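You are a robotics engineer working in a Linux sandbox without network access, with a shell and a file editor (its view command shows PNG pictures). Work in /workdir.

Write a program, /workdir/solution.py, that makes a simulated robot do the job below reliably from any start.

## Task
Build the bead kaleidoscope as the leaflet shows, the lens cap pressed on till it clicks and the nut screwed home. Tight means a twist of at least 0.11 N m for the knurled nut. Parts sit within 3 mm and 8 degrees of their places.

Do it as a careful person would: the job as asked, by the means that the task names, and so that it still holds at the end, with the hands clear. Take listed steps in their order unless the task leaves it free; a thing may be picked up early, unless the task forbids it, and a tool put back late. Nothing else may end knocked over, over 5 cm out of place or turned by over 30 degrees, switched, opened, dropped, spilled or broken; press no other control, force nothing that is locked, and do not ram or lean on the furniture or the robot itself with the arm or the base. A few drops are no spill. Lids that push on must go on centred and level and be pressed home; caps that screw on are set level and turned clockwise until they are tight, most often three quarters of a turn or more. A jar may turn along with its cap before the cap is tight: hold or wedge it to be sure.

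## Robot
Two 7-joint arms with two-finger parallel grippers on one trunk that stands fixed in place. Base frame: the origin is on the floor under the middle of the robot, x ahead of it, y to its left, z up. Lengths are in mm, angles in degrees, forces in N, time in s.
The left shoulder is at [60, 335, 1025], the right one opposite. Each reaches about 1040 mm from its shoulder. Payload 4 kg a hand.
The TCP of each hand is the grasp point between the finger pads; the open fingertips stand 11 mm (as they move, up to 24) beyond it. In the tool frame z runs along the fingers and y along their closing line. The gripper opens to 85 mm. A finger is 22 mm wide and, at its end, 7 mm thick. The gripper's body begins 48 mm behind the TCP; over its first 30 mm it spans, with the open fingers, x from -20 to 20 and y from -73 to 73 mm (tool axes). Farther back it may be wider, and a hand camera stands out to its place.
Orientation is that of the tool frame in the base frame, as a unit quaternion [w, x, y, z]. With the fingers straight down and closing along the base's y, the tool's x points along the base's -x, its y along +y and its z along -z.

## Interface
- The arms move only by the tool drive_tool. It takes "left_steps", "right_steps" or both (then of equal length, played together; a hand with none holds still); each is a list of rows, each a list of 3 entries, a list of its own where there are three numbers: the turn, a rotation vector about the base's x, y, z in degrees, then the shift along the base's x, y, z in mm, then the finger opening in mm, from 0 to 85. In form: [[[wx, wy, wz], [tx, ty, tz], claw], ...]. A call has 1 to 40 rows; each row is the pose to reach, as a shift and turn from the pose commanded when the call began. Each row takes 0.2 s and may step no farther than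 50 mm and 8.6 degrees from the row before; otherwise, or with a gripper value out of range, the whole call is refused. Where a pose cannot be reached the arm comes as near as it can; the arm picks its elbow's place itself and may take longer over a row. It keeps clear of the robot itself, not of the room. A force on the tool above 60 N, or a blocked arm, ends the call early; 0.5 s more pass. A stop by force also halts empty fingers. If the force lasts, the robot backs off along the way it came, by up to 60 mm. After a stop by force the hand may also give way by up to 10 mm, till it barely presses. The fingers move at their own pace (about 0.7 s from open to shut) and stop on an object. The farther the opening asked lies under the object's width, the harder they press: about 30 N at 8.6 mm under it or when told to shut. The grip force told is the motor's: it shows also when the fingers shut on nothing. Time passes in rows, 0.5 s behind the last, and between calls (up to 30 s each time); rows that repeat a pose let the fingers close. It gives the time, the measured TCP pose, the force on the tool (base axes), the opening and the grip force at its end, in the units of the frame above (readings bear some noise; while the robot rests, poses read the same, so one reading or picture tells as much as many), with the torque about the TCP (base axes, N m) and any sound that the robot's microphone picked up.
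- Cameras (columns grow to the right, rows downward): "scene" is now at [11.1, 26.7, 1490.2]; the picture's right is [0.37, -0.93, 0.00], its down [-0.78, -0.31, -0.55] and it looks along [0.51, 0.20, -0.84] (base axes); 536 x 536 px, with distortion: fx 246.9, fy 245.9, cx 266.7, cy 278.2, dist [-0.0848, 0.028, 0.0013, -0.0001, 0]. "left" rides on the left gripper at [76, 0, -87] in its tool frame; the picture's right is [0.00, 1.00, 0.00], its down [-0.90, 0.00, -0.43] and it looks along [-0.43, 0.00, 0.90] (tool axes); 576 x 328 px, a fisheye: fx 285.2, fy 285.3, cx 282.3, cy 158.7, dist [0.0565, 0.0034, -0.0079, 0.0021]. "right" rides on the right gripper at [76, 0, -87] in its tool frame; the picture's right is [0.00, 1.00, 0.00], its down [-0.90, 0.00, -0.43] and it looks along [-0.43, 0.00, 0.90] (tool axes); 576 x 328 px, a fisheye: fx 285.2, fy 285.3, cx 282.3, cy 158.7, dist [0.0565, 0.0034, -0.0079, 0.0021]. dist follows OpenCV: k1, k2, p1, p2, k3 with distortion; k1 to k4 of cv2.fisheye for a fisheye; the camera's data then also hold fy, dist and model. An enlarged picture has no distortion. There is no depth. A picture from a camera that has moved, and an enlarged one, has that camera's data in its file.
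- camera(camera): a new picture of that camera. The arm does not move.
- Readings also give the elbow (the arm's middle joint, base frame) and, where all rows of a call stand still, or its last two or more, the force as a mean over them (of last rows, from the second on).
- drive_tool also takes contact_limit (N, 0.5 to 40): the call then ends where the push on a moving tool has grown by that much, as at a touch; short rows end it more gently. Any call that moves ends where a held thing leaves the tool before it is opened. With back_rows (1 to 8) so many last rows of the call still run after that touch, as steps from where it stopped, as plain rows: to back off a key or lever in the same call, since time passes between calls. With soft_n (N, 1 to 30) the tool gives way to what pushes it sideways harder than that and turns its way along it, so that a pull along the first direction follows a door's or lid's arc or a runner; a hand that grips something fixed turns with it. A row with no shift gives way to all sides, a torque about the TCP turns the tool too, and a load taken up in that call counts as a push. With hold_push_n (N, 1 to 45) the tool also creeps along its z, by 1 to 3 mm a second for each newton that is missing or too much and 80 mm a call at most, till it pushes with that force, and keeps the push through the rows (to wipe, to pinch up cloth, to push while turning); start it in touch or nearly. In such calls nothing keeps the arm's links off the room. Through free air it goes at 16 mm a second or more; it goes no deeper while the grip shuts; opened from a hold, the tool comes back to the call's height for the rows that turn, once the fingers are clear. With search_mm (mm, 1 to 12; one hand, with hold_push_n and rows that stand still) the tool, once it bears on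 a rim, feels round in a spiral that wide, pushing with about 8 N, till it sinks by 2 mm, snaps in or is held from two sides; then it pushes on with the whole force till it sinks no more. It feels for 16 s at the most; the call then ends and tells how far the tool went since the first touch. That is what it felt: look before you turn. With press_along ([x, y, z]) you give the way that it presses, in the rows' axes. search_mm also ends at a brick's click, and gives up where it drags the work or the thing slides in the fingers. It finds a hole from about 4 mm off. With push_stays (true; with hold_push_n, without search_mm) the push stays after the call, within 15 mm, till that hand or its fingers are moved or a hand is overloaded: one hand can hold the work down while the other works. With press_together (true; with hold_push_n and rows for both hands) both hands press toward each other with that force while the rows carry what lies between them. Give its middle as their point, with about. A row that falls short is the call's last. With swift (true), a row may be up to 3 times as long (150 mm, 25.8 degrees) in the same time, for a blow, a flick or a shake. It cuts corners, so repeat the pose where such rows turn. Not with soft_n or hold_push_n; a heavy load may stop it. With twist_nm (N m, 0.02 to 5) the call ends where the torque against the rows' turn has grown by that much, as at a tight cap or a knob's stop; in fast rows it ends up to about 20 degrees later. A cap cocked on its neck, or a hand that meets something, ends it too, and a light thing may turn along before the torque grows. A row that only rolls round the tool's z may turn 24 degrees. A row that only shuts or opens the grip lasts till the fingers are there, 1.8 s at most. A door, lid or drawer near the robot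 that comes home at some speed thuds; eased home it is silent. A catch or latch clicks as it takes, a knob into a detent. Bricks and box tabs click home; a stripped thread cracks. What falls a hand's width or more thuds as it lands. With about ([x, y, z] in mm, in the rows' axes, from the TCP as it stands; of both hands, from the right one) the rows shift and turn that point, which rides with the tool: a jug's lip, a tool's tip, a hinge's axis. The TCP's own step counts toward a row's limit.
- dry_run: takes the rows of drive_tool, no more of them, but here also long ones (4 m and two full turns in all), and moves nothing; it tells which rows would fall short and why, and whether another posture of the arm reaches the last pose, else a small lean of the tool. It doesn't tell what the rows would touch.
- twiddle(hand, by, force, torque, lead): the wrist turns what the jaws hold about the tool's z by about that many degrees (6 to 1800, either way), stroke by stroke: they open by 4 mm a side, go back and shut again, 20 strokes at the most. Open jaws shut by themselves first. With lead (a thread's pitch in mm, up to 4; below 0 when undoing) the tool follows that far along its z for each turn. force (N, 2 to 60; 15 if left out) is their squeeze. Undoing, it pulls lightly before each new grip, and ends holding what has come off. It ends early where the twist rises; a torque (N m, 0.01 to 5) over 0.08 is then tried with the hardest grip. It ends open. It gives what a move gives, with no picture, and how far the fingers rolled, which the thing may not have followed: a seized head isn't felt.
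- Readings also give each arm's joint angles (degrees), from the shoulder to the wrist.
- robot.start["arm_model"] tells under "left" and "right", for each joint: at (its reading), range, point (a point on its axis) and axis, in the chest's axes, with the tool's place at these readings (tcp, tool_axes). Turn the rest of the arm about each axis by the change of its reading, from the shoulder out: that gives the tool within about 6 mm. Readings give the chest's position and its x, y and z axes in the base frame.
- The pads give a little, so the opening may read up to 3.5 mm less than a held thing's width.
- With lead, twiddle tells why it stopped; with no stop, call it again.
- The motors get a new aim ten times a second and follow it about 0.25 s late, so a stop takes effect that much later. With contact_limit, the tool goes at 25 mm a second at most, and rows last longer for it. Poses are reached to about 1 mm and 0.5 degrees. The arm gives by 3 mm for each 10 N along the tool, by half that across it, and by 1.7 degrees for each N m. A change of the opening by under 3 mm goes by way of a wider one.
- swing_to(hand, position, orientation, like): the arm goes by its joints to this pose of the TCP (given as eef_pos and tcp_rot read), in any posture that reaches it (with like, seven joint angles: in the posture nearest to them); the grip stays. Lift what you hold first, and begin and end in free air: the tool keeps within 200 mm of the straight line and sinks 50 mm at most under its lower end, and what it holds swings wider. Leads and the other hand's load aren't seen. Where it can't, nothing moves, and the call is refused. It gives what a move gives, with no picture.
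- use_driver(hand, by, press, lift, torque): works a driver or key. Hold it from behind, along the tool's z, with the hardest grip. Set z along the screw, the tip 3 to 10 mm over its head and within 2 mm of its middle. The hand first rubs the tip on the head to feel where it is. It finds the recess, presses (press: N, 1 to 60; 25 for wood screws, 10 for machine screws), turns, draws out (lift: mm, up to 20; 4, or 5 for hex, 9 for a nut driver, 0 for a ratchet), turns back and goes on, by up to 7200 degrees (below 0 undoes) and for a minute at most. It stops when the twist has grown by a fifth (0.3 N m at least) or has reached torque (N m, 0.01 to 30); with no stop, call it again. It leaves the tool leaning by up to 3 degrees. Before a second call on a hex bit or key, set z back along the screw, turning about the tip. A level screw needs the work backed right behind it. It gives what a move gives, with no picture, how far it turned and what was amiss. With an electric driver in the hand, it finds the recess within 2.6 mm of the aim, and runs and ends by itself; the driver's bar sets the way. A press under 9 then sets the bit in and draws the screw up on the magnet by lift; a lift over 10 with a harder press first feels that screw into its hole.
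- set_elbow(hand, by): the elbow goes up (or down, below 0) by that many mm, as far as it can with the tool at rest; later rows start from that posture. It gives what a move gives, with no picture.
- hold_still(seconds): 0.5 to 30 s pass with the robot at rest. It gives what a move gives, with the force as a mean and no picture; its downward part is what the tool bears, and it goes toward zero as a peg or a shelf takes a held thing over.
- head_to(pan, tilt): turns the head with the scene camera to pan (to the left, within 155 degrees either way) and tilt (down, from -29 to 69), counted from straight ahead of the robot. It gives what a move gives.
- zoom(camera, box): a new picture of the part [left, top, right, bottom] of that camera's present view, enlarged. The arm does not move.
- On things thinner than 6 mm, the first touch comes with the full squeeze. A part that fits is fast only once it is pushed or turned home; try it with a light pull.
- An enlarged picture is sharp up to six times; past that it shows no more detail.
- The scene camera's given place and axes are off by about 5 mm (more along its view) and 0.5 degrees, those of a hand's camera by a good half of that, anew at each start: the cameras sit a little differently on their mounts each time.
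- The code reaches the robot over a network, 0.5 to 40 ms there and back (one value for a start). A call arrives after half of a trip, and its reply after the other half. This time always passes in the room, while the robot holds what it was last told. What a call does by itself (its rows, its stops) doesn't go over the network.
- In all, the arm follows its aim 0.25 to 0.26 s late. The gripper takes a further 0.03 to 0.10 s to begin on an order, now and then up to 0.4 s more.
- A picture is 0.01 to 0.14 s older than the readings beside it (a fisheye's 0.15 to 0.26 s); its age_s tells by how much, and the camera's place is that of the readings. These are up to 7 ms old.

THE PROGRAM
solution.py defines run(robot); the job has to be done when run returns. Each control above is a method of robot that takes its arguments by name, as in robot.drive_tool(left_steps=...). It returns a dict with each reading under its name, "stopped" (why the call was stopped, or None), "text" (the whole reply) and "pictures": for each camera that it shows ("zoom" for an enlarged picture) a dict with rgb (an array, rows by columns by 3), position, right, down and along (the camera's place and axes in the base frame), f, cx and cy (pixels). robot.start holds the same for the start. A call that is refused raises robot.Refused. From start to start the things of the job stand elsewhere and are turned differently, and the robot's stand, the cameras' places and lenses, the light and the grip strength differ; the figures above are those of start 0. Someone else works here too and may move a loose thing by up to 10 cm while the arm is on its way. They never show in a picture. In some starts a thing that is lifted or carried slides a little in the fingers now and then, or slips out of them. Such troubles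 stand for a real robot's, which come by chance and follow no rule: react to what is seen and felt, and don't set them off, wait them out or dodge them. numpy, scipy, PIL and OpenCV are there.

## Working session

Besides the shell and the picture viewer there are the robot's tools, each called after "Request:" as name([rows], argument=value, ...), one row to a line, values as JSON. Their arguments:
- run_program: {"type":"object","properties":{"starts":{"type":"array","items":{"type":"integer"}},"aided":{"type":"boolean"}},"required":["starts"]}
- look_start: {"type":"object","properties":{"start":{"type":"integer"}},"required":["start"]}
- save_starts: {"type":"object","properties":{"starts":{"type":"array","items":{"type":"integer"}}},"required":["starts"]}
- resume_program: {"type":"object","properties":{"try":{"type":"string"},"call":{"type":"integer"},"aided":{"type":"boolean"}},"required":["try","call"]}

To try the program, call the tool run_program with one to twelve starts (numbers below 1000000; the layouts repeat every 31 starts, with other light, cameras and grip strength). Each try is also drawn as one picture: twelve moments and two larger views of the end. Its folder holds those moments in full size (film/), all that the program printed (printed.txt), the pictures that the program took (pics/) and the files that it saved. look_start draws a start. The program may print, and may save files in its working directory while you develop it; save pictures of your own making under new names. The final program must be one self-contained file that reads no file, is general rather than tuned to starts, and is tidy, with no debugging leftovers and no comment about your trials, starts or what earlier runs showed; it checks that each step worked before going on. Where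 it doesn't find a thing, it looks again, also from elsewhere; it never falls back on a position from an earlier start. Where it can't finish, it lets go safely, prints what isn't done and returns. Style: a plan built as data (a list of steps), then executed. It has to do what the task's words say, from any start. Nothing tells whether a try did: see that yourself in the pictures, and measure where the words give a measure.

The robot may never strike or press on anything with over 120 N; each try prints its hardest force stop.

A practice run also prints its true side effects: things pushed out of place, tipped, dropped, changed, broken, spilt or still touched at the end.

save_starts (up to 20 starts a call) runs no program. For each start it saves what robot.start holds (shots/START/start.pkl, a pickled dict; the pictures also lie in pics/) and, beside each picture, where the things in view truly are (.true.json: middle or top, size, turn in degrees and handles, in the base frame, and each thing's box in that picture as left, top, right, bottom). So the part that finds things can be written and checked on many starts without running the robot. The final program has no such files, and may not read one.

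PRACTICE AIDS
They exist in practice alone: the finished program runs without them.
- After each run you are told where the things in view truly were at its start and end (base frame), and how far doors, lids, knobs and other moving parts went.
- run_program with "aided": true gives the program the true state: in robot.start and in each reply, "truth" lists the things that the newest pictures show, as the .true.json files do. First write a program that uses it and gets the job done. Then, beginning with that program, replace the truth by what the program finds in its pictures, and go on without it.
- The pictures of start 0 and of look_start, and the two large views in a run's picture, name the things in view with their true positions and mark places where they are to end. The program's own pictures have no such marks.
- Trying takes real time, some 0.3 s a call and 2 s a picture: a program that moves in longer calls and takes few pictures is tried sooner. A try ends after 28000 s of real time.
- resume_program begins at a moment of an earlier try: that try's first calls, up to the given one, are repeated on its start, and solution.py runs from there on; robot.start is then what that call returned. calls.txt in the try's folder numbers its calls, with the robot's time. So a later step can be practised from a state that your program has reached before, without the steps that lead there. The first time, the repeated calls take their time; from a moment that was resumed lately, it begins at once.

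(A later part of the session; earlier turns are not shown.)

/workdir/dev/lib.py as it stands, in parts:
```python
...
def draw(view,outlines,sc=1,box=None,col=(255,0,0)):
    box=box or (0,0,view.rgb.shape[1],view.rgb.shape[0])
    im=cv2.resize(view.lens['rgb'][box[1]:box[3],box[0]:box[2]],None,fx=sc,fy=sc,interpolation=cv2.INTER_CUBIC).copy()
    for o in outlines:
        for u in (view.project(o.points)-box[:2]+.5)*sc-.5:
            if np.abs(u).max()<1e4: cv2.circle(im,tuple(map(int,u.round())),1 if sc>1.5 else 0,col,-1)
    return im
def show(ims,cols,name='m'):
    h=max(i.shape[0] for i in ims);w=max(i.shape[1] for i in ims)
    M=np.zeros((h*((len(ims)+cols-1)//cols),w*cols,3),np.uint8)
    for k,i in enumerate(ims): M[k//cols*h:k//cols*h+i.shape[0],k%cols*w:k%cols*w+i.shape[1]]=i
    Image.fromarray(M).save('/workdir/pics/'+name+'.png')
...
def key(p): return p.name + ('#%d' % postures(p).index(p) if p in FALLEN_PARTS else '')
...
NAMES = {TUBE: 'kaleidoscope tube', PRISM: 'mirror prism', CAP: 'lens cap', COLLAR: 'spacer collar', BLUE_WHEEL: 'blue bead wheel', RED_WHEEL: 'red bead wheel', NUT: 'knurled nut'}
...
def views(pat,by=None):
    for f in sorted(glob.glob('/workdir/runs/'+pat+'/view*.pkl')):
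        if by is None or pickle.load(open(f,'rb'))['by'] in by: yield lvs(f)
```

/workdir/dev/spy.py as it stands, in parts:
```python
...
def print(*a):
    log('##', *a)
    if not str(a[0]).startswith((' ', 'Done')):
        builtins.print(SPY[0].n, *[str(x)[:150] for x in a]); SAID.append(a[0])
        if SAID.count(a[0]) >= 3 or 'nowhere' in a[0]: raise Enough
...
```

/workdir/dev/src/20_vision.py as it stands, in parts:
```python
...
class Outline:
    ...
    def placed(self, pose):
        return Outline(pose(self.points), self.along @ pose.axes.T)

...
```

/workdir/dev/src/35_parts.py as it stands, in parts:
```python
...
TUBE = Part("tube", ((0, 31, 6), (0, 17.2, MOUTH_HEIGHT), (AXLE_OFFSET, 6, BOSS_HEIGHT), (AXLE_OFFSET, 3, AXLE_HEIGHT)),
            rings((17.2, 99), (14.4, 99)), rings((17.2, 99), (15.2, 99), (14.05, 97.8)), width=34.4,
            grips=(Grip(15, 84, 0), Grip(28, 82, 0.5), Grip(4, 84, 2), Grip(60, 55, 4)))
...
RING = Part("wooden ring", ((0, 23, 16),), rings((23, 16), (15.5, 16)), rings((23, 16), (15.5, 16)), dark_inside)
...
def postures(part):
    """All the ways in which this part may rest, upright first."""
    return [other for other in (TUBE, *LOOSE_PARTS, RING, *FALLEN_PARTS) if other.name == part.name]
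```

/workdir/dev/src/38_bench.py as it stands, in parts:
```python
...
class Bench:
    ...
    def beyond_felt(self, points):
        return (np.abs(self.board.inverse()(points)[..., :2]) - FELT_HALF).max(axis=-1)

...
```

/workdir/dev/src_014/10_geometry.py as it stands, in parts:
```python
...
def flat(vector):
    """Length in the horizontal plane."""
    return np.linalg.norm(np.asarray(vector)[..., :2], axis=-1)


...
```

```bash
cd /workdir/dev && sed -n 1,330p src/60_builder.py
```

```text
# ---------------------------------------------------------------- the work

HOLDER_POSTURE = [45, 65, 0, 90, 0, -40, 0]
HOLDER_PITCH = 68.0
SURVEYS = [[(-230, 0), (-75, -10), (80, -10), (215, 0)],          # places to look at, in the board's frame
           [(260, -100), (100, -120), (-60, -120), (-220, -120), (-370, -60)],
           [(-370, 90), (-170, 90), (0, 90), (170, 90), (350, 50)]]
PROBES = [0 * UP] + [0.9 * heading(yaw) for yaw in (0, 180, 60, 240, 120, 300)]
NUT_LEAD, NUT_TWIST, NUT_STROKE = 1.0, 0.16, 280.0


@dataclass
class Load:
    """A part in the fingers."""
    part: Part
    pose: Pose             # in the tool frame
    grasp: Grasp
    source: Pose           # the tool's pose when it took the part
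    width: float


class Builder:
    """The left hand builds and looks; the right hand holds the tube against the nut's twist."""

    def __init__(self, robot):
        self.robot = robot
        self.hand, self.holder = Hand(robot, "left"), Hand(robot, "right")
        self.eye = Eye(self.hand)
        self.bench, self.load, self.holder_rest = None, None, None
        self.twist, self.nut_axis, self.unsure = 0.0, None, False

    # ------------------------------------------------ getting about

    def lowest_point(self, tool):
        points = [tool(hand_bulk(round(self.hand.width)))]
        if self.load:
            points.append((tool * self.load.pose)(self.load.part.hull()))
        return np.vstack(points)[:, 2].min()

    def raised(self, tool):
        """The pose lifted, if need be, till hand and load pass over everything."""
        lack = self.bench.board.at[2] + CLEAR_HEIGHT - self.lowest_point(tool)
        return self.hand.within_reach(tool.shifted(max(lack, 0) * UP))

    def rise(self):
        top = self.raised(self.hand.aim)
        if top.at[2] > self.hand.aim.at[2] + 8:
            self.hand.go(top)

    def travel(self, goal):
        """Up, then across to a pose that is high enough, turning the wrist by way of straight ahead."""
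        hand = self.hand
        self.rise()
        twists = [wrap(tool_yaw(pose) - hand.azimuth(pose.at)) for pose in (hand.aim, goal)]
        if abs(twists[1] - twists[0]) > 120:
            hand.go(hand.within_reach(hand.aim.turned(-twists[0], hand.aim.at)))
        hand.go(goal)

    def over(self, point, height, behind):
        """The tool's pose with its camera looking straight down from above and behind a point."""
        ahead = self.hand.azimuth(point)
        yaw = ahead + np.clip(wrap(self.bench.board.yaw + 90 - ahead), -35, 35)
        axes = tool_frame(yaw, 25.5)
        return self.hand.within_reach(Pose(point + height * UP - behind * heading(yaw) - axes @ MOUNT.at, axes))

    # ------------------------------------------------ looking

    def look_down(self, tool, points, margin):
        """Go to a high pose with an empty hand and take a picture that holds these points."""
        hand = self.hand
        self.rise()
        hand.opening = 85.0
        self.travel(self.raised(tool))
        if abs(hand.joints[2]) > 55:
            hand.swing_elbow_up(hand.aim)
        return self.eye.zoom(points, margin)

    def overlook(self, point, half=175, behind=60):
        """A picture from high above of the desk round a point."""
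        tool = self.over(point, 420, behind)
        return self.look_down(tool, point + half * np.array([heading(tool_yaw(tool) + a) for a in range(0, 360, 90)]), 0)

    def look_at_tube(self, behind):
        """A picture from above the tube, in which the axle stands out against the felt."""
        tube = self.bench.places[TUBE]
        return self.look_down(self.over(tube([-behind, 0, 0]), 320, 0),
                              tube((FOOT + rings((38, 135), x=AXLE_OFFSET)).points), 10)

    def note(self, views, wanted):
        """Update the places of the loose parts and of the wanted thing. True if that was seen."""
        bench = self.bench
        return wanted in bench.note(views, bench.loose() + postures(wanted) + [RING] * (RING not in bench.places))

    def find(self, part):
        """Look where the part was last seen, then everywhere else. Returns the way it rests."""
        bench = self.bench
        behind = 0 if part is TUBE and BLUE_WHEEL not in bench.fitted else 60
        for _ in range(3):
            last = bench.places.get(bench.posture(part))
            if last and self.note([self.overlook(last.at, 140, behind)], part):
                return bench.posture(part)
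            bench.forget(part)
            if not any(self.note([self.overlook(bench.board([*spot, 0]))], part)
                       for survey in SURVEYS for spot in survey):
                break
        bench.dismissed.clear()
        raise Trouble(f"the {part.name} is nowhere to be seen")

    def locate_tube(self):
        """The tube's exact pose, wherever it has got to."""
        bench = self.bench
        for _ in range(2):
            if TUBE in bench.places:
                view = self.look_at_tube(45 if CAP in bench.fitted else 10)
                seen = bench.sight_tube(view, bench.places[TUBE].at, 45)
                if seen:
                    bench.places[TUBE] = seen[1]
                    return seen[1]
            self.find(TUBE)
        raise Trouble("the tube cannot be made out")

    def look_closely(self, part):
        """Measure the part from just above it. True if it rests the way it was thought to."""
        bench, guess, options = self.bench, self.bench.places[part], []
        view = self.eye.zoom(guess(part.hull()), 22)
        for posture in postures(part):
            if part is TUBE:
                seen = None, nudge(view, TUBE.outline, guess, 6)
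            else:
                seen = bench.sight_part(view, posture, guess.at, 12, by_colour=False)
            if seen:
                pose = fit([view], posture.outline, seen[1], posture.freedom)
                options.append((view.match(posture.outline.placed(pose), 0.3) + 0.08 * (posture is part), posture, pose))
        match, posture, pose = max(options, key=lambda option: option[0], default=(0, None, None))
        if match < 0.45:
            bench.dismissed.append((part, guess.at))
            raise Trouble(f"the {part.name} is not where it was seen")
        bench.place(posture, pose)
        return posture is part and abs(wrap(pose.yaw - guess.yaw, part.period or 1)) < 20

    # ------------------------------------------------ taking and putting down

    def fetch(self, part):
        """Take the part upright, in a grip that suits the work; stand it up or move it first if need be."""
        for _ in range(8):
            if not self.take(self.find(part)):
                self.make_room(self.bench.posture(part))
            elif self.load.part is part and not (part is NUT and self.load.grasp.grip.pitch):
                return
            else:
                self.put_down()
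        raise Trouble(f"the {part.name} cannot be taken upright")

    def make_room(self, part):
        """Move away a neighbour that keeps the hand from a part."""
        bench, places = self.bench, self.bench.places
        others = sorted((other for other in places if other not in (part, RING)),
                        key=lambda other: flat(places[other].at - places[part].at) - other.radius - other.height / 2)
        for count, other in enumerate(others, 1):
            if choose_grasp(bench.without(others[:count]), self.hand, part):
                if other is TUBE:
                    return self.slide_tube()
                if self.take(other):
                    return self.put_down()
        raise Trouble(f"there is no room to take hold of the {part.name}")

    def take(self, part):
        """Grip the part as it rests and lift it a little. False if there is no room for the hand."""
        hand, bench = self.hand, self.bench
        for _ in range(3):
            part = bench.posture(part)
            grasp = choose_grasp(bench, hand, part)
            if grasp is None:
                return False
            tool = grasp.tool(part, bench.places[part])
            standoff = (part.height - grasp.grip.low + 14) * UP
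            hand.opening = grasp.opening
            self.travel(self.raised(tool))
            hand.go(hand.within_reach(tool.shifted(standoff)), contact_limit=6)
            if self.look_closely(part):
                self.grip(part, grasp, standoff - 6 * UP)
                return True
        raise Trouble(f"it is not clear how the {part.name} lies")

    def grip(self, part, grasp, standoff):
        hand, pose = self.hand, self.bench.places[part]
        tool = grasp.tool(part, pose)
        hand.go(tool.shifted(standoff))
        if hand.feel(tool.at - hand.aim.at, 3, 4):
            if hand.pose.at[2] > tool.at[2] + 4:
                raise Trouble(f"the fingers met something on their way down to the {part.name}")
            hand.move(hand.aim.shifted(0.5 * UP))
        hand.set_fingers(part.width - 10)
        if abs(hand.width - part.width) > 4.5:
            raise Trouble(f"the fingers did not close on the {part.name}")
        in_tool = hand.pose.inverse() * pose
        in_tool.at[1] = (tool.inverse() * pose).at[1]
        self.load = Load(part, in_tool, grasp, hand.aim, hand.width)
        self.bench.forget(part)
        hand.go(hand.aim.shifted(10 * UP), step=6)
        self.check_load()

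    def holds_load(self):
        return self.load is not None and abs(self.hand.width - self.load.width) < 4.5

    def check_load(self):
        if not self.holds_load():
            raise Trouble(f"the {self.load.part.name} slipped from the fingers")

    def release(self):
        self.hand.set_fingers(self.hand.width + 12)
        self.load = None

    def low_route(self, goal):
        """Poses that carry the load to goal as low as is safe, or None."""
        hand, load = self.hand, self.load
        if crowding(self.bench.gaps(goal(hand_bulk(load.grasp.opening)))) > 8 or not hand.reaches(goal):
            return None
        bulk = np.vstack([hand_bulk(round(hand.width))[::3], load.pose(load.part.hull())])
        base = max(goal.at[2], hand.aim.at[2] - 10)
        for lift in (12, 30, 95, CLEAR_HEIGHT):
            ends = [Pose(np.append(pose.at[:2], base + lift), pose.axes) for pose in (hand.aim, goal)]
            way = between(*ends, np.linspace(0, 1, 14))
            if hand.reaches(*way) and all(self.lowest_point(pose) > self.bench.board.at[2] + 5
                                          and self.bench.gaps(pose(bulk)).min() > 5 for pose in way):
                return ends
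        return None

    def resting_pose(self, spot):
        """The tool's pose that sets the load on a spot, turned the way it is best worked on."""
        hand, part, grip = self.hand, self.load.part, self.load.grasp.grip
        start, ahead = hand.aim * self.load.pose, hand.azimuth(spot)
        if grip.turn:
            axes = tool_frame(ahead, grip.pitch + grip.turn)
            tool = Pose(spot - axes @ self.load.pose(part.height / 2 * UP), axes)
            return tool.shifted((spot[2] - self.lowest_point(tool)) * UP)
        twist = 0
        if part is TUBE or part.period == 360:
            twist = tool_yaw(hand.aim) - start.yaw + (self.axle_yaw(spot) - ahead) * (part is TUBE)
            twist = np.clip(wrap(twist), grip.pitch - YAW_PLAY, YAW_PLAY - grip.pitch)
        return hand.aim.turned(ahead + twist - tool_yaw(hand.aim), start.at).shifted(spot - start.at)

    def put_down(self):
        """Set the load on a free place. A fallen part is turned on the way, or brought nearer for that."""
        hand, load = self.hand, self.load
        distance = EASY_REACH + (45 if load.grasp.grip.turn else -45 if load.part in FALLEN_PARTS else 0)
        for spot in free_spots(self.bench, hand, load.part, (hand.aim * load.pose).at, distance)[:240:3]:
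            goal = self.resting_pose(spot)
            route = self.low_route(goal)
            if route:
                break
        else:
            goal, route = load.source, [self.raised(hand.aim), self.raised(load.source)]
        hand.go(route[0], step=25)
        hand.go(route[1], step=25)
        hand.go(goal.shifted(10 * UP), step=25)
        hand.feel(-30 * UP, 1.2)
        self.bench.place(load.part, self.footprint(hand.pose * load.pose))
        self.release()
        if load.grasp.grip.turn:
            hand.move(hand.aim.shifted(-60 * hand.aim.axes[:, 2]), step=10)

    def footprint(self, pose):
        return standing([*pose.at[:2], self.bench.level(pose.at)], pose.yaw)

    def slide_tube(self):
        """With the right hand, draw the tube in a straight line to where there is more room."""
        bench, start = self.bench, self.locate_tube()

        def room(share, spot):
            return bench.without([TUBE]).gaps(start(FOOT.points) + share * (spot - start.at)).min()

        for spot in free_spots(bench, self.hand, TUBE, start.at):
            if flat(spot - start.at) > 30 and all(room(share, spot) > min(room(0, spot), 3) - 0.5
                                                  for share in np.linspace(0, 1, 16)):
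                self.hold_tube()
                self.holder.go(self.holder.aim.shifted(spot - start.at), step=12)
                self.let_go_of_tube()
                bench.place(TUBE, standing(spot, start.yaw))
                return self.locate_tube()
        raise Trouble("there is no free place for the tube")

    def axle_yaw(self, at):
        return (self.hand.azimuth(at) + self.holder.azimuth(at)) / 2

    # ------------------------------------------------ putting a part on the tube

    def facing(self, tube):
        """The tool's yaw for work on the tube: toward the axle, as far as the wrist allows."""
        ahead = self.hand.azimuth(tube.at)
        return ahead + np.clip(wrap(tube.yaw - ahead), -90, 90)

    def hover_pose(self):
        """The load above the axle's height, drawn back so that the camera sees past it to its seat."""
        hand, load, tube = self.hand, self.load, self.bench.places[TUBE]
        yaw = self.facing(tube)
        back = max(1.8 * load.part.radius, 24 if load.part.seat[0] else 38) + max(load.grasp.grip.pitch - 36, 0) / 3
        axes = turn([0, 0, yaw - tool_yaw(hand.aim)]) @ hand.aim.axes
        underside = tube([load.part.seat[0], 0, AXLE_HEIGHT + 18]) - back * heading(yaw)
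        return Pose(underside - axes @ load.pose.at, axes)

    def measure_load(self, view):
        """Where the load sits now; it may have slid down in the fingers."""
        part, guess, options = self.load.part, self.hand.pose * self.load.pose, []
        for slid in np.arange(0, 11, 1.5):
            pose = nudge(view, part.outline, guess.shifted(-slid * UP), 3.2)
            pose = fit([view], part.outline, pose, part.freedom, (0.3, 0.15))
            match = view.match(part.outline.placed(pose), 0.2)
            options.append((match - 0.012 * slid - 0.03 * flat(pose.at - guess.at), pose))
        score, pose = max(options, key=lambda option: option[0])
        if score < 0.25:
            raise Trouble(f"the {part.name} lies askew in the fingers")
        self.load.pose = self.hand.pose.inverse() * pose
        view.hide(pose(part.hull()))

    def measure_seat(self, view):
        """The foot of the axis that the load goes onto."""
        guess, seat = self.bench.places[TUBE], self.load.part.seat[0]
        outline = self.bench.axle_outline(view, guess) if seat else TUBE.outline
        tube = fit([view], outline, nudge(view, outline, guess, 5.6), "xy", (0.3, 0.15))
        if view.match(outline.placed(tube), 0.3) < 0.4:
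            raise Trouble("the tube is not where it was seen")
        self.bench.places[TUBE] = tube
        return tube([seat, 0, 0])

    def line_up(self):
        """Measure load and seat in one picture. Returns the foot of the seat's axis."""
        self.travel(self.hover_pose())
        self.check_load()
        part, tube = self.load.part, self.bench.places[TUBE]
```

```bash
cd /workdir/dev && sed -n 330,610p src/60_builder.py
```

```text
        part, tube = self.load.part, self.bench.places[TUBE]
        load = (self.hand.pose * self.load.pose)(rings((min(part.radius, 20) + 4, part.height)).points)
        seat = rings((14, AXLE_HEIGHT), (14, BOSS_HEIGHT), x=AXLE_OFFSET) if part.seat[0] else rings((24, MOUTH_HEIGHT))
        view = self.eye.zoom(np.vstack([load, tube(seat.points)]))
        self.measure_load(view)
        return self.measure_seat(view)

    def load_height(self, foot):
        return (self.hand.pose * self.load.pose).at[2] - foot[2]

    def lower(self, foot, entrance, deep_enough):
        """Bring the load over its seat and down till it rests. True if it got that deep."""
        hand, load = self.hand, self.load
        above = hand.pose.shifted(foot - (hand.pose * load.pose).at)
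        hand.go(above.shifted((AXLE_HEIGHT + 16) * UP), step=20)
        hand.move(above.shifted((entrance + 10) * UP), contact_limit=3)
        for aside in PROBES:
            hand.steer(above.shifted(aside + (max(self.load_height(foot), entrance) + 2.5) * UP))
            for push in (3,) if load.part is CAP else (3, 7):
                hand.feel((load.part.seat[2] - 8 - self.load_height(foot)) * UP, 1.6, push)
                self.check_load()
                if self.load_height(foot) < deep_enough:
                    return True
        slid = self.load_height(foot) - entrance
        if 2 < slid < 12:            # it rests on the entrance, which tells its true height
            load.pose = hand.pose.inverse() * (hand.pose * load.pose).shifted(-slid * UP)
        return False

    def mount(self, entrance, deep_enough):
        for _ in range(3):
            foot = self.line_up()
            if self.lower(foot, entrance, deep_enough):
                return foot
        raise Trouble(f"the {self.load.part.name} does not go into place")

    # ------------------------------------------------ the steps

    def survey(self, _):
        board = find_board(View(self.robot.start["pictures"]["scene"]))
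        for pan in (0, 45, -45):
            if board is None:
                self.robot.head_to(pan=pan, tilt=50)
                board = find_board(View(self.robot.camera(camera="scene")["pictures"]["scene"]))
        if board is None:
            raise Trouble("the bead board is nowhere to be seen")
        self.bench = bench = Bench(board)
        side = self.holder.azimuth(board.at) - 25
        self.holder_rest = Pose(self.holder.shoulder + 620 * heading(side), tool_frame(side, HOLDER_PITCH))
        self.holder.swing(self.holder_rest, HOLDER_POSTURE)
        self.hand.swing_elbow_up(self.over(board([*SURVEYS[0][0], 0]), 420, 60))
        views = [self.overlook(board([*spot, 0])) for spot in SURVEYS[0]]
        bench.board = fit(views, FELT_EDGE, board, "xyzc", (8, 4, 2, 1, 0.5))
        self.note(views, TUBE)
        for part in (TUBE, *LOOSE_PARTS):
            if not bench.posture(part):
                self.find(part)

    def stand_tube(self, part):
        self.locate_tube()
        if not self.tube_stands_well(part):
            if self.take(part):
                self.put_down()
            else:
                self.make_room(part)
            self.locate_tube()

    def check_tube(self):
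        """After a mishap the tube may stand elsewhere: find it, and draw it back if it is out of easy reach."""
        if self.unsure:
            tube = self.locate_tube()
            if flat(tube.at - self.hand.shoulder) > EASY_REACH + 70:
                self.slide_tube()
            self.unsure = False

    def slide_on(self, part):
        self.check_tube()
        self.fetch(part)
        self.hand.sounds = ""
        entrance = AXLE_HEIGHT if part.seat[0] else MOUTH_HEIGHT
        self.mount(entrance, entrance - (3 if part is CAP else 15))
        self.release()

    def press_home(self, part):
        """Press on the cap's rim with both fingertips."""
        hand, tube = self.hand, self.bench.places[TUBE]
        above = Grasp(Grip(36, part.height + 10, 0), self.facing(tube), 0).tool(part, tube * standing(part.seat))
        hand.opening = 28.0
        self.travel(self.raised(above))
        hand.go(above, contact_limit=5)
        hand.feel(-25 * UP, 0.7, 22)
        hand.go(above)

    def start_nut(self, part):
        """Set the nut on the axle, turn it back, then on by one stroke, and try it with a light pull."""
        hand = self.hand
        self.check_tube()
        self.fetch(part)
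        self.line_up()
        self.hold_tube()
        self.mount(AXLE_HEIGHT, AXLE_HEIGHT - 2)
        axis = (hand.aim * self.load.pose).at
        hand.roll(wrap(tool_yaw(hand.aim) - hand.azimuth(axis)) - NUT_STROKE / 2, axis, 8)
        hand.roll(NUT_STROKE, axis, 8, NUT_LEAD, twist_nm=0.08)
        if not hand.feel(5 * UP, 0.5):
            raise Trouble("the nut has not caught its thread")
        self.release()
        self.bench.fitted.append(part)
        self.nut_axis = axis

    def hold_tube(self):
        holder, tube = self.holder, self.bench.places[TUBE]
        axes = tool_frame(holder.azimuth(tube.at), HOLDER_PITCH)
        grip = Pose(tube([0, 0, 48]) - 8 * axes[:, 2], axes)
        holder.opening = 62.0
        holder.go(holder.within_reach(grip.shifted(-150 * axes[:, 2] + 60 * UP)))
        holder.go(grip.shifted(-70 * axes[:, 2]))
        holder.go(grip, contact_limit=5)
        holder.set_fingers(TUBE.width - 14)
        if abs(holder.width - TUBE.width) > 4:
            raise Trouble("the right hand did not get hold of the tube")

    def let_go_of_tube(self):
        holder = self.holder
        if np.linalg.norm(holder.pose.at - self.holder_rest.at) > 20:
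            holder.set_fingers(62)
            holder.move(holder.aim.shifted(-70 * holder.aim.axes[:, 2]), step=20)
            holder.move(holder.within_reach(holder.aim.shifted(-80 * holder.aim.axes[:, 2] + 60 * UP)))
            holder.move(self.holder_rest)

    def screw_home(self, part):
        """Spin the nut down the thread, stroke by stroke, till it is tight."""
        hand = self.hand
        if self.nut_axis is None:
            self.nut_axis = self.locate_tube()(part.seat)
            self.hold_tube()
        ahead = hand.azimuth(self.nut_axis)
        grip = Pose(np.append(self.nut_axis[:2], self.bench.places[TUBE].at[2] + part.seat[2] + fingertip(part.width)),
                    tool_frame(ahead - NUT_STROKE / 2, 0))
        hand.opening = part.width + 14
        if angle_between(hand.aim, grip) > 30:
            self.travel(self.raised(grip))
        for _ in range(14):
            hand.go(grip.turned(tool_yaw(hand.aim) - tool_yaw(grip), grip.at), contact_limit=5)
            hand.roll(wrap(tool_yaw(hand.aim) - ahead) - NUT_STROKE / 2, grip.at, 23)
            hand.set_fingers(part.width - 10)
            if abs(hand.width - part.width) > 4:
                raise Trouble("the fingers did not close on the nut")
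            hand.roll(NUT_STROKE, grip.at, 23, NUT_LEAD, twist_nm=0.08)
            tight = hand.stopped and self.tighten()
            hand.set_fingers(part.width + 14)
            if tight:
                return self.let_go_of_tube()
        raise Trouble("the nut turns without getting tight")

    def tighten(self):
        """Turn on by small steps and read the twist. True once it is high enough."""
        hand = self.hand
        for _ in range(10):
            hand.roll(2.5, hand.aim.at, 1.5)
            twists = []
            for _ in range(3):
                hand.drive([hand.aim])
                twists.append(hand.torque[2])
            self.twist = float(np.mean(twists))
            if self.twist > NUT_TWIST:
                return True
        return False

    def clear_hands(self, _):
        self.let_go_of_tube()
        self.travel(self.over(self.bench.places[TUBE].at, 420, 150))

    # ------------------------------------------------ the checks

    def all_found(self, _):
        return self.bench is not None and all(map(self.bench.posture, (TUBE, *LOOSE_PARTS)))

    def tube_stands_well(self, _):
        tube = self.bench.places.get(TUBE)
        if tube is None or abs(wrap(tube.yaw - self.axle_yaw(tube.at))) > 35:
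            return False
        best = free_spots(self.bench, self.hand, TUBE, tube.at)[0]
        return spot_cost(self.bench, self.hand, TUBE, tube.at) < spot_cost(self.bench, self.hand, TUBE, best) + 3

    def is_seated(self, part):
        """Look at the tube from above: is the part on it, at its height?"""
        bench = self.bench
        if bench.posture(part):
            return False
        if TUBE not in bench.places:
            self.find(TUBE)
        before = list(bench.fitted)
        for behind in (45, 75):
            view = self.look_at_tube(behind)
            bench.fitted = before + [part] * (part not in before)
            seen = bench.sight_tube(view, bench.places[TUBE].at, 45)
            if seen and bench.shows_at_seat(view, part, seen[1]):
                bench.places[TUBE] = seen[1]
                return True
            bench.fitted = before
        return False

    def has_clicked(self, _):
        return "snap" in self.hand.sounds or "click" in self.hand.sounds

    def is_started(self, part):
        return part in self.bench.fitted

    def is_tight(self, part):
        return self.twist > NUT_TWIST and self.is_seated(part)

    def hands_are_clear(self, _):
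        return all(flat(hand.pose.at - self.bench.places[TUBE].at) > 100 for hand in (self.hand, self.holder))

    def recover(self):
        """After a mishap: both hands let go safely and draw back."""
        if self.bench is None:
            return
        self.nut_axis, self.unsure = None, True
        if self.holder_rest:
            self.let_go_of_tube()
        if self.holds_load():
            self.rise()
            self.put_down()
        self.release()
        self.rise()


# ---------------------------------------------------------------- the plan

@dataclass
class Step:
    title: str
    do: object
    check: object
    part: Part = None
    tries: int = 5


PLAN = [
    Step("find the board and the parts", Builder.survey, Builder.all_found, tries=2),
    Step("stand the tube within easy reach", Builder.stand_tube, Builder.tube_stands_well, TUBE),
    Step("slide the mirror prism into the tube", Builder.slide_on, Builder.is_seated, PRISM),
    Step("set the lens cap on the tube", Builder.slide_on, Builder.is_seated, CAP),
    Step("press the lens cap on till it clicks", Builder.press_home, Builder.has_clicked, CAP, tries=3),
    Step("put the spacer collar on the axle", Builder.slide_on, Builder.is_seated, COLLAR),
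    Step("put the blue wheel on the axle", Builder.slide_on, Builder.is_seated, BLUE_WHEEL),
    Step("put the red wheel on the axle", Builder.slide_on, Builder.is_seated, RED_WHEEL),
    Step("start the knurled nut on its thread", Builder.start_nut, Builder.is_started, NUT),
    Step("screw the knurled nut home", Builder.screw_home, Builder.is_tight, NUT, tries=3),
    Step("take both hands away", Builder.clear_hands, Builder.hands_are_clear),
]


def carry_out(builder, step):
    """Try a step till its check holds. True if it does."""
    mishaps = (Trouble, builder.robot.Refused)
    for _ in range(step.tries):
        try:
            try:
                step.do(builder, step.part)
            except mishaps as mishap:
                print(f"{step.title}: {mishap}")
                builder.recover()
            if step.check(builder, step.part):
                return True
        except mishaps as mishap:
            print(f"{step.title}: {mishap}")
    return False


def run(robot):
    builder = Builder(robot)
    for number, step in enumerate(PLAN):
        if not carry_out(builder, step):
            print("Not done:", "; ".join(left.title for left in PLAN[number:]))
            return
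        print("Done:", step.title)
```

```bash
cd /workdir/dev && cat spy.py lib.py mk.sh tr.sh ed.py x1.py t8.py; ls; ls ../runs | tail -20
```

```text
# ======== dev only
import pickle, time, sys, builtins
np.set_printoptions(precision=1, suppress=True, linewidth=200)
WALL = [2100]; TRUTH = {}; SAID = []
NAMES = {TUBE: 'kaleidoscope tube', PRISM: 'mirror prism', CAP: 'lens cap', COLLAR: 'spacer collar', BLUE_WHEEL: 'blue bead wheel', RED_WHEEL: 'red bead wheel', NUT: 'knurled nut'}
_log = open('trace.txt', 'w'); _t0 = time.time(); SPY = []
def log(*a):
    builtins.print('%3d %4.0f %4.0f' % (SPY[0].n, SPY[0].t, time.time() - _t0), ' '.join(map(str, a)).replace('array', '').replace('np.float64', '').replace("'", '').replace('Grasp(grip=Grip', ''), file=_log, flush=True)
def print(*a):
    log('##', *a)
    if not str(a[0]).startswith((' ', 'Done')):
        builtins.print(SPY[0].n, *[str(x)[:150] for x in a]); SAID.append(a[0])
        if SAID.count(a[0]) >= 3 or 'nowhere' in a[0]: raise Enough
def key(p): return p.name + ('#%d' % postures(p).index(p) if p in FALLEN_PARTS else '')
def tru(part):
    t = TRUTH.get(NAMES.get(postures(part)[0]))
    if not t: return None
    at = np.array([*t['centre'][:2], t['foot_top_z'][0]], float)
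    if part is PRISM: at -= 3.3 * heading(t['yaw'])
    if part is TUBE: at -= 1.85 * heading(t['yaw'])
    return at, t['yaw'], t['tilt']
class Spy:
    def __init__(s, r):
        s.r = r; s.start = r.start; s.Refused = r.Refused; s.n = 0; s.t = 0; s.take(r.start); SPY.append(s)
    def take(s, r):
        for t in r.get('truth', []): TRUTH[t['name']] = dict(t, seen=s.n)
        s.t = r.get('t', s.t)
    def __getattr__(s, name):
        def f(**kw):
            if time.time() - _t0 > WALL[0]: raise Enough
            r = getattr(s.r, name)(**kw); s.n += 1; s.take(r)
            if name != 'zoom':
                h = 'right' if 'right_steps' in kw or kw.get('hand') == 'right' else 'left'
                log(' .', h[0], len(kw.get(h + '_steps', [])), *[(k[:5], v) for k, v in kw.items() if k in ('contact_limit', 'twist_nm')], r[h + '_eef_pos'], 'F', r[h + '_contact_force'], 'Tz', r[h + '_wrist_torque'][2],
                    'w', r[h + '_gripper_width'], r[h + '_grasp_force'], 'j', np.round(r[h + '_joint angles']).astype(int), (r['stopped'] or '')[8:60], r.get('heard', ''))
            return r
        return f
_zoom = Eye.zoom
_count = [0]
def zoom(self, *a, **k):
    v = _zoom(self, *a, **k)
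    by = sys._getframe(1).f_code.co_name
    if by == 'look_down': by = sys._getframe(2).f_code.co_name
    lens = {k: x for k, x in v.lens.items() if k != 'rgb'}
    B = BUILDER[0]; st = None
    if B.bench: st = dict(board=(B.bench.board.at, B.bench.board.axes), fitted=[p.name for p in B.bench.fitted], places={key(p): (x.at, x.axes) for p, x in B.bench.places.items()},
                          load=B.load and (key(B.load.part), B.load.pose.at, B.load.pose.axes))
    pickle.dump(dict(lens=lens, png=cv2.imencode('.png', v.lens['rgb'])[1], at=v.pose.at, axes=v.pose.axes, tcp=(self.hand.pose.at, self.hand.pose.axes),
                     width=self.hand.width, truth=dict(TRUTH), call=self.hand.robot.n, state=st, by=by), open('view%03d.pkl' % _count[0], 'wb'))
    log('view', _count[0], by)
    _count[0] += 1
    return v
Eye.zoom = zoom
def after(cls, name, say):
    f = getattr(cls, name)
    def g(self, *a, **k):
        before = self.load and self.load.pose.at.copy() if cls is Builder else None
        r = f(self, *a, **k); say(self, a, r, before); return r
    setattr(cls, name, g)
def err(part, pose):
    t = tru(part)
    return (pose.at, round(pose.yaw)) + ((('err', pose.at - t[0], round(wrap(pose.yaw - t[1], 120 if part is PRISM else 360)) if part in (TUBE, PRISM) else '', 'tilt', t[2]),) if t else ())
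after(Bench, 'note', lambda s, a, r, b: log('noted', *[(key(s.posture(p)), s.places[s.posture(p)].at.round().astype(int)) for p in r]))
after(Builder, 'locate_tube', lambda s, a, r, b: log('TUBE', *err(TUBE, r)))
after(Builder, 'look_closely', lambda s, a, r, b: log('close', r, key(s.bench.posture(a[0])), *err(a[0], s.bench.places[s.bench.posture(a[0])])))
after(Builder, 'take', lambda s, a, r, b: log('TOOK', key(s.load.part), 'p%d l%d t%d y%d' % (s.load.grasp.grip.pitch, s.load.grasp.grip.low, s.load.grasp.grip.turn, wrap(s.load.grasp.yaw)), s.load.pose.at, 'w', s.hand.width) if r else log('NO ROOM', a[0].name))
after(Builder, 'put_down', lambda s, a, r, b: log('PUT', s.hand.pose.at))
after(Builder, 'find', lambda s, a, r, b: log('found', key(r), *err(r, s.bench.places[r])))
after(Builder, 'measure_load', lambda s, a, r, b: log('load', s.load.pose.at, 'moved', s.load.pose.at - b, *err(s.load.part, s.hand.pose * s.load.pose)))
after(Builder, 'measure_seat', lambda s, a, r, b: log('seat', r, 'match %.2f' % a[0].match((s.bench.axle_outline(a[0], s.bench.places[TUBE]) if s.load.part.seat[0] else TUBE.outline).placed(s.bench.places[TUBE]), .3), *err(TUBE, s.bench.places[TUBE])))
after(Builder, 'lower', lambda s, a, r, b: log('lowered', r, 'height %.1f' % s.load_height(a[0]), tru(s.load.part), tru(TUBE)))
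after(Builder, 'is_seated', lambda s, a, r, b: log('SEATED', a[0].name, r, *err(TUBE, s.bench.places[TUBE]), tru(a[0])))
after(Builder, 'tighten', lambda s, a, r, b: log('twist', s.twist))
for st in PLAN:
    st.do, st.check = getattr(Builder, st.do.__name__), getattr(Builder, st.check.__name__)
BUILDER = []
_init = Builder.__init__
def init(self, robot): BUILDER.append(self); _init(self, robot)
Builder.__init__ = init
_run = run
class Enough(BaseException): pass
def run(robot):
    try: _run(Spy(robot))
    except Enough: builtins.print('ABORTED')
    builtins.print('twist %.2f wall %.0f' % (BUILDER[0].twist, time.time() - _t0))

import glob,os,json,pickle,sys,time
_d=os.path.dirname(os.path.abspath(__file__))
exec(''.join(open(f).read() for f in sorted(glob.glob(_d+'/src/*.py'))))
from PIL import Image
np.set_printoptions(precision=2,suppress=True,linewidth=170)
def load(path):
    p=json.load(open(path+'.json')); p={k:(np.array(v) if isinstance(v,list) else v) for k,v in p.items()}
    p['rgb']=np.array(Image.open(path+'.png').convert('RGB')); return p
def draw(view,outlines,sc=1,box=None,col=(255,0,0)):
    box=box or (0,0,view.rgb.shape[1],view.rgb.shape[0])
    im=cv2.resize(view.lens['rgb'][box[1]:box[3],box[0]:box[2]],None,fx=sc,fy=sc,interpolation=cv2.INTER_CUBIC).copy()
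    for o in outlines:
        for u in (view.project(o.points)-box[:2]+.5)*sc-.5:
            if np.abs(u).max()<1e4: cv2.circle(im,tuple(map(int,u.round())),1 if sc>1.5 else 0,col,-1)
    return im
def show(ims,cols,name='m'):
    h=max(i.shape[0] for i in ims);w=max(i.shape[1] for i in ims)
    M=np.zeros((h*((len(ims)+cols-1)//cols),w*cols,3),np.uint8)
    for k,i in enumerate(ims): M[k//cols*h:k//cols*h+i.shape[0],k%cols*w:k%cols*w+i.shape[1]]=i
    Image.fromarray(M).save('/workdir/pics/'+name+'.png')
def lv(path):
    d=pickle.load(open(path,'rb')); p=dict(d['lens']); p['rgb']=cv2.imdecode(d['png'],1)
    v=View(p,Pose(d['at'],d['axes'])); v.truth=d['truth']; v.tcp=Pose(*d['tcp']); v.width=d['width']; v.call=d.get('call'); [v.hide(v.tcp(f)) for f in finger_corners(v.width)]; return v
def true_pose(t):
    at=np.array([*t['centre'][:2],t['foot_top_z'][0]],float)
    if 'prism' in t['name']: at-=3.3*heading(t['yaw'])
    if 'tube' in t['name']: at-=1.85*heading(t['yaw'])
    return standing(at,t['yaw'])
def key(p): return p.name + ('#%d' % postures(p).index(p) if p in FALLEN_PARTS else '')
PARTS={key(p):p for p in (TUBE,RING,*LOOSE_PARTS,*FALLEN_PARTS)}
NAMES = {TUBE: 'kaleidoscope tube', PRISM: 'mirror prism', CAP: 'lens cap', COLLAR: 'spacer collar', BLUE_WHEEL: 'blue bead wheel', RED_WHEEL: 'red bead wheel', NUT: 'knurled nut'}
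def lvs(path):
    v=lv(path); d=pickle.load(open(path,'rb')); st=d['state']; v.by=d['by']; v.path=path
    v.bench=b=Bench(Pose(*st['board'])); b.fitted=[PARTS[n] for n in st['fitted']]; b.places={PARTS[n]:Pose(*x) for n,x in st['places'].items()}
    v.load=st['load'] and (PARTS[st['load'][0]],Pose(*st['load'][1:]))
    v.tp=lambda p: true_pose(v.truth[NAMES[p]]) if NAMES[p] in v.truth else None
    return v
def views(pat,by=None):
    for f in sorted(glob.glob('/workdir/runs/'+pat+'/view*.pkl')):
        if by is None or pickle.load(open(f,'rb'))['by'] in by: yield lvs(f)
#!/bin/bash
cd /workdir/dev; if [ "$1" = final ]; then cat src/*.py > ../solution.py; else cat src/*.py spy.py $1 > ../solution.py; fi; python3 -m py_compile ../solution.py; python3 -m pyflakes ../solution.py 2>/dev/null | grep -v redefinition; date
#!/bin/bash
# tr.sh RUN_startS [from] [to] [all]
f=/workdir/runs/$1/trace.txt
if [ -n "$4" ]; then awk -v a=${2:-0} -v b=${3:-9999} '$1>=a && $1<=b' $f | cut -c1-190; else grep -v "  \. [lr] \| view \|noted\|Done" $f | awk -v a=${2:-0} -v b=${3:-9999} '$1>=a && $1<=b' | cut -c1-150; fi
class F:
    def __init__(s,p): s.p='/workdir/dev/'+p; s.s=open(s.p).read()
    def sub(s,old,new):
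        assert s.s.count(old)==1,(old,s.s.count(old)); s.s=s.s.replace(old,new); s.save()
    def rep(s,a,b,new):
        i=s.s.index(a); j=s.s.index(b,i) if b else len(s.s); s.s=s.s[:i]+new+s.s[j:]; s.save()
    def save(s): open(s.p,'w').write(s.s)

# ======== experiment: lay parts down / turn them over, then recover them
def tip(B, part, turn=90):
    """quarter turn of whatever posture, using a temporary grip"""
    for _ in range(3):
        p = B.find(part); old = p.grips
        p.grips = (Grip(-28 if turn > 100 else -18, {PRISM: 30}.get(p, old[0].low), 0, turn),) + tuple(Grip(g.pitch, g.low, g.cost + 30) for g in old if not g.turn and g.pitch >= 0)
        FALLEN_PARTS_ = None
        ok = B.take(p); p.grips = old
        if B.load.grasp.grip.turn: B.put_down(); return
        global EASY_REACH
        EASY_REACH -= 65; B.put_down(); EASY_REACH += 65
def attempt(f, *a):
    for _ in range(3):
        try: return f(*a)
        except (Trouble, BUILDER[0].robot.Refused) as e:
            print('TROUBLE %s' % e)
            try: BUILDER[0].recover()
            except Trouble as e: log('## TROUBLE2', e)
WALL[0] = 1000
def _run(robot):
    B = Builder(robot); B.survey(None)
    pz = B.bench.posture(PRISM); y = B.bench.places[TUBE].at
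    log('tube', y)
    if pz is not PRISM: jobs = [(PRISM, 0)]
    elif abs(y[1] - 291) < 3: jobs = [(NUT, 1), (PRISM, 1)]
    elif abs(y[1] - 401) < 4: jobs = [(NUT, 2)]
    else: jobs = [(BLUE_WHEEL, 1)]
    for part, t in jobs:
        log('=== TIP', part.name)
        for _ in range(t):
            postures(NUT)[1].period = 180
            attempt(tip, B, part, 103 if part is BLUE_WHEEL else 90)
            postures(NUT)[1].period = 360
        log('=== FETCH', part.name)
        attempt(B.fetch, part)
        if B.load: attempt(B.put_down)
        log('=== END', tru(part))
from lib import *
# close looks: all postures
for run in ('015_start5','014_start6','015_start0','014_start5','014_start0'):
  for v in views(run,['look_closely']):
    b=v.bench; best=min(b.places,key=lambda p:flat(b.places[p].at-v.tcp([0,0,25])) + 50*(p in (TUBE,RING)))
    if best.name not in ('lens cap','knurled nut','blue wheel','spacer collar') or best is TUBE: continue
    o=[]
    for P in postures(best):
        t0=time.time(); s=b.sight_part(v,P,b.places[best].at,12,False)
        if s: p=fit([v],P.outline,s[1],P.freedom); o.append('%d: %.2f %.2f y%d'%(postures(best).index(P),s[0],v.match(P.outline.placed(p),.3),p.yaw))
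        o.append('(%.1fs)'%(time.time()-t0))
    print(run[-6:],v.call,best.name,'tilt',v.truth[NAMES[postures(best)[0]]]['tilt'],*o)
b1.py
b2.py
base.py
d1.py
d2.py
data
ed.py
fing.py
fing2.py
fit0.py
fit1.py
fit2.py
g.py
geo.py
k.py
lib.py
m1.py
m2.py
mk.sh
mont.py
p1.py
p2.py
rim.py
s1.py
spy.py
src
src_014
t1.py
t2.py
t3.py
t4.py
t5.py
t6.py
t7.py
t8.py
t9.py
tr.sh
util.py
x1.py
012_start0
012_start1
012_start2
012_start5
013_start0
013_start1
013_start5
013_start6
014_start0
014_start1
014_start5
014_start6
015_start0
015_start3
015_start5
015_start6
016_start0
016_start3
016_start5
016_start6
```

```bash
cd /workdir/dev && ./tr.sh 016_start3 | head -30; echo; ./tr.sh 016_start6 | tail -22; echo; ./tr.sh 016_start0 0 45; cat > t10.py <<'E'
from lib import *
ims=[]
for run,calls in (('016_start3',(21,)),('016_start6',(63,72)),('016_start0',(33,))):
  for v in views(run,['look_closely']):
    if v.call not in calls: continue
    b=v.bench; best=min(b.places,key=lambda p:flat(b.places[p].at-v.tcp([0,0,25])) + 50*(p in (TUBE,RING)))
    t=v.truth[NAMES[postures(best)[0]]]
    print(run,v.call,key(best),b.places[best].at,b.places[best].yaw,t['centre'],t['foot_top_z'],t['yaw'],t['tilt'], b.beyond_felt(b.places[best].at))
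    ims.append(draw(v,[best.outline.placed(b.places[best])],sc=500/v.rgb.shape[0]))
show(ims,2)
E
python3 t10.py
```

```text
 16   48  146 found mirror prism#1 [452.5 434.3 738.5] 131 (err, ([2.5, 1.3, 9.5]), , tilt, 94)
 16   48  146 tube [701.4 350.  738.5]
 16   48  146 === TIP mirror prism
 16   48  146 === FETCH mirror prism
 18   54  169 found mirror prism#1 [452.9 434.1 738.5] 131 (err, ([2.9, 1.1, 9.5]), , tilt, 94)
 21   69  203 ## TROUBLE the mirror prism is not where it was seen
 35  105  348 ## TROUBLE the mirror prism is nowhere to be seen

 12   24   96 tube [585.7 352.1 739.9]
 12   24   96 === TIP blue wheel
 14   38  115 found blue wheel [806.  256.5 739.9] 0 (err, ([0. , 1.5, 0.9]), , tilt, 0)
 17   48  141 ## TROUBLE the blue wheel is not where it was seen
 21   54  162 found blue wheel [736.  299.1 739.9] 0 (err, ([0. , 0.1, 0.9]), , tilt, 0)
 25   68  192 close True blue wheel [736.6 298.  739.9] 0 (err, ([ 0.6, -1. ,  0.9]), , tilt, 0)
 29   74  206 TOOK blue wheel p-28 l8 t103 y-100 [11.7  0.  33.4] w 18.5
 35   90  245 PUT [599.4 244.3 790.4]
 35   90  245 === FETCH blue wheel
 40  100  271 found blue wheel [659.8 225.6 739.9] 0 (err, ([-0.2,  1.6,  0.9]), , tilt, 180)
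 43  114  311 close False blue wheel#1 [660.5 223.2 739.9] 0 (err, ([ 0.5, -0.8,  0.9]), , tilt, 180)
 47  124  333 close True blue wheel#1 [660.5 223.3 739.9] 0 (err, ([ 0.5, -0.7,  0.9]), , tilt, 180)
 51  129  341 TOOK blue wheel#1 p-28 l8 t103 y-80 [10.8  0.  23.2] w 76.8
 57  144  373 PUT [585.5 234.4 793.1]
 60  150  395 found blue wheel [620.4 218.4 739.9] 0 (err, ([-0.6,  1.4,  1.9]), , tilt, 3)
 63  161  423 ## TROUBLE the blue wheel is not where it was seen
 69  177  456 found blue wheel [620.7 218.3 739.9] 0 (err, ([-0.3,  1.3,  1.9]), , tilt, 3)
 72  188  486 ## TROUBLE the blue wheel is not where it was seen

 12   24   91 tube [697.2 290.7 740.5]
 12   24   91 === TIP knurled nut
 14   41  110 found knurled nut [459.1 441.7 740.5] 0 (err, ([ 1.1, -0.3,  1.5]), , tilt, 0)
 17   54  140 close True knurled nut [459.  441.6 740.5] 0 (err, ([ 1. , -0.4,  1.5]), , tilt, 0)
 21   60  148 TOOK knurled nut p-18 l2 t90 y-40 [ 4.8  0.  27.3] w 26.7
 27   74  173 PUT [600.  207.6 776.2]
 27   74  173 === FETCH knurled nut
 30   80  196 found knurled nut#1 [677.9 189.8 740.5] 167 (err, ([ 1.9, -0.2,  5.5]), , tilt, 90)
 33   92  230 close False knurled nut#1 [672.8 191.4 740.5] -14 (err, ([-3.2,  1.4,  5.5]), , tilt, 90)
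 37  101  256 close True knurled nut#1 [672.5 190.7 740.5] -12 (err, ([-3.5,  0.7,  5.5]), , tilt, 90)
 41  108  264 TOOK knurled nut#1 p0 l7 t72 y-13 [ 0.1  0.  30.8] w 26.8
016_start3 21 mirror prism#1 [452.91 434.15 738.54] 131.3201512442417 [450.0, 433.0, 747.0] [729.0, 765.0] -141.0 94 -2.7702705278914834
016_start6 63 blue wheel [620.38 218.45 739.92] 0.0 [621.0, 217.0, 749.0] [738.0, 761.0] -18.0 3 -19.370907283540305
016_start6 72 blue wheel [620.67 218.26 739.92] 0.0 [621.0, 217.0, 749.0] [738.0, 761.0] -18.0 3 -19.450816509235665
016_start0 33 knurled nut#1 [677.94 189.77 740.47] 167.1739355420628 [676.0, 190.0, 752.0] [735.0, 768.0] 77.0 90 -39.79962985971861
```

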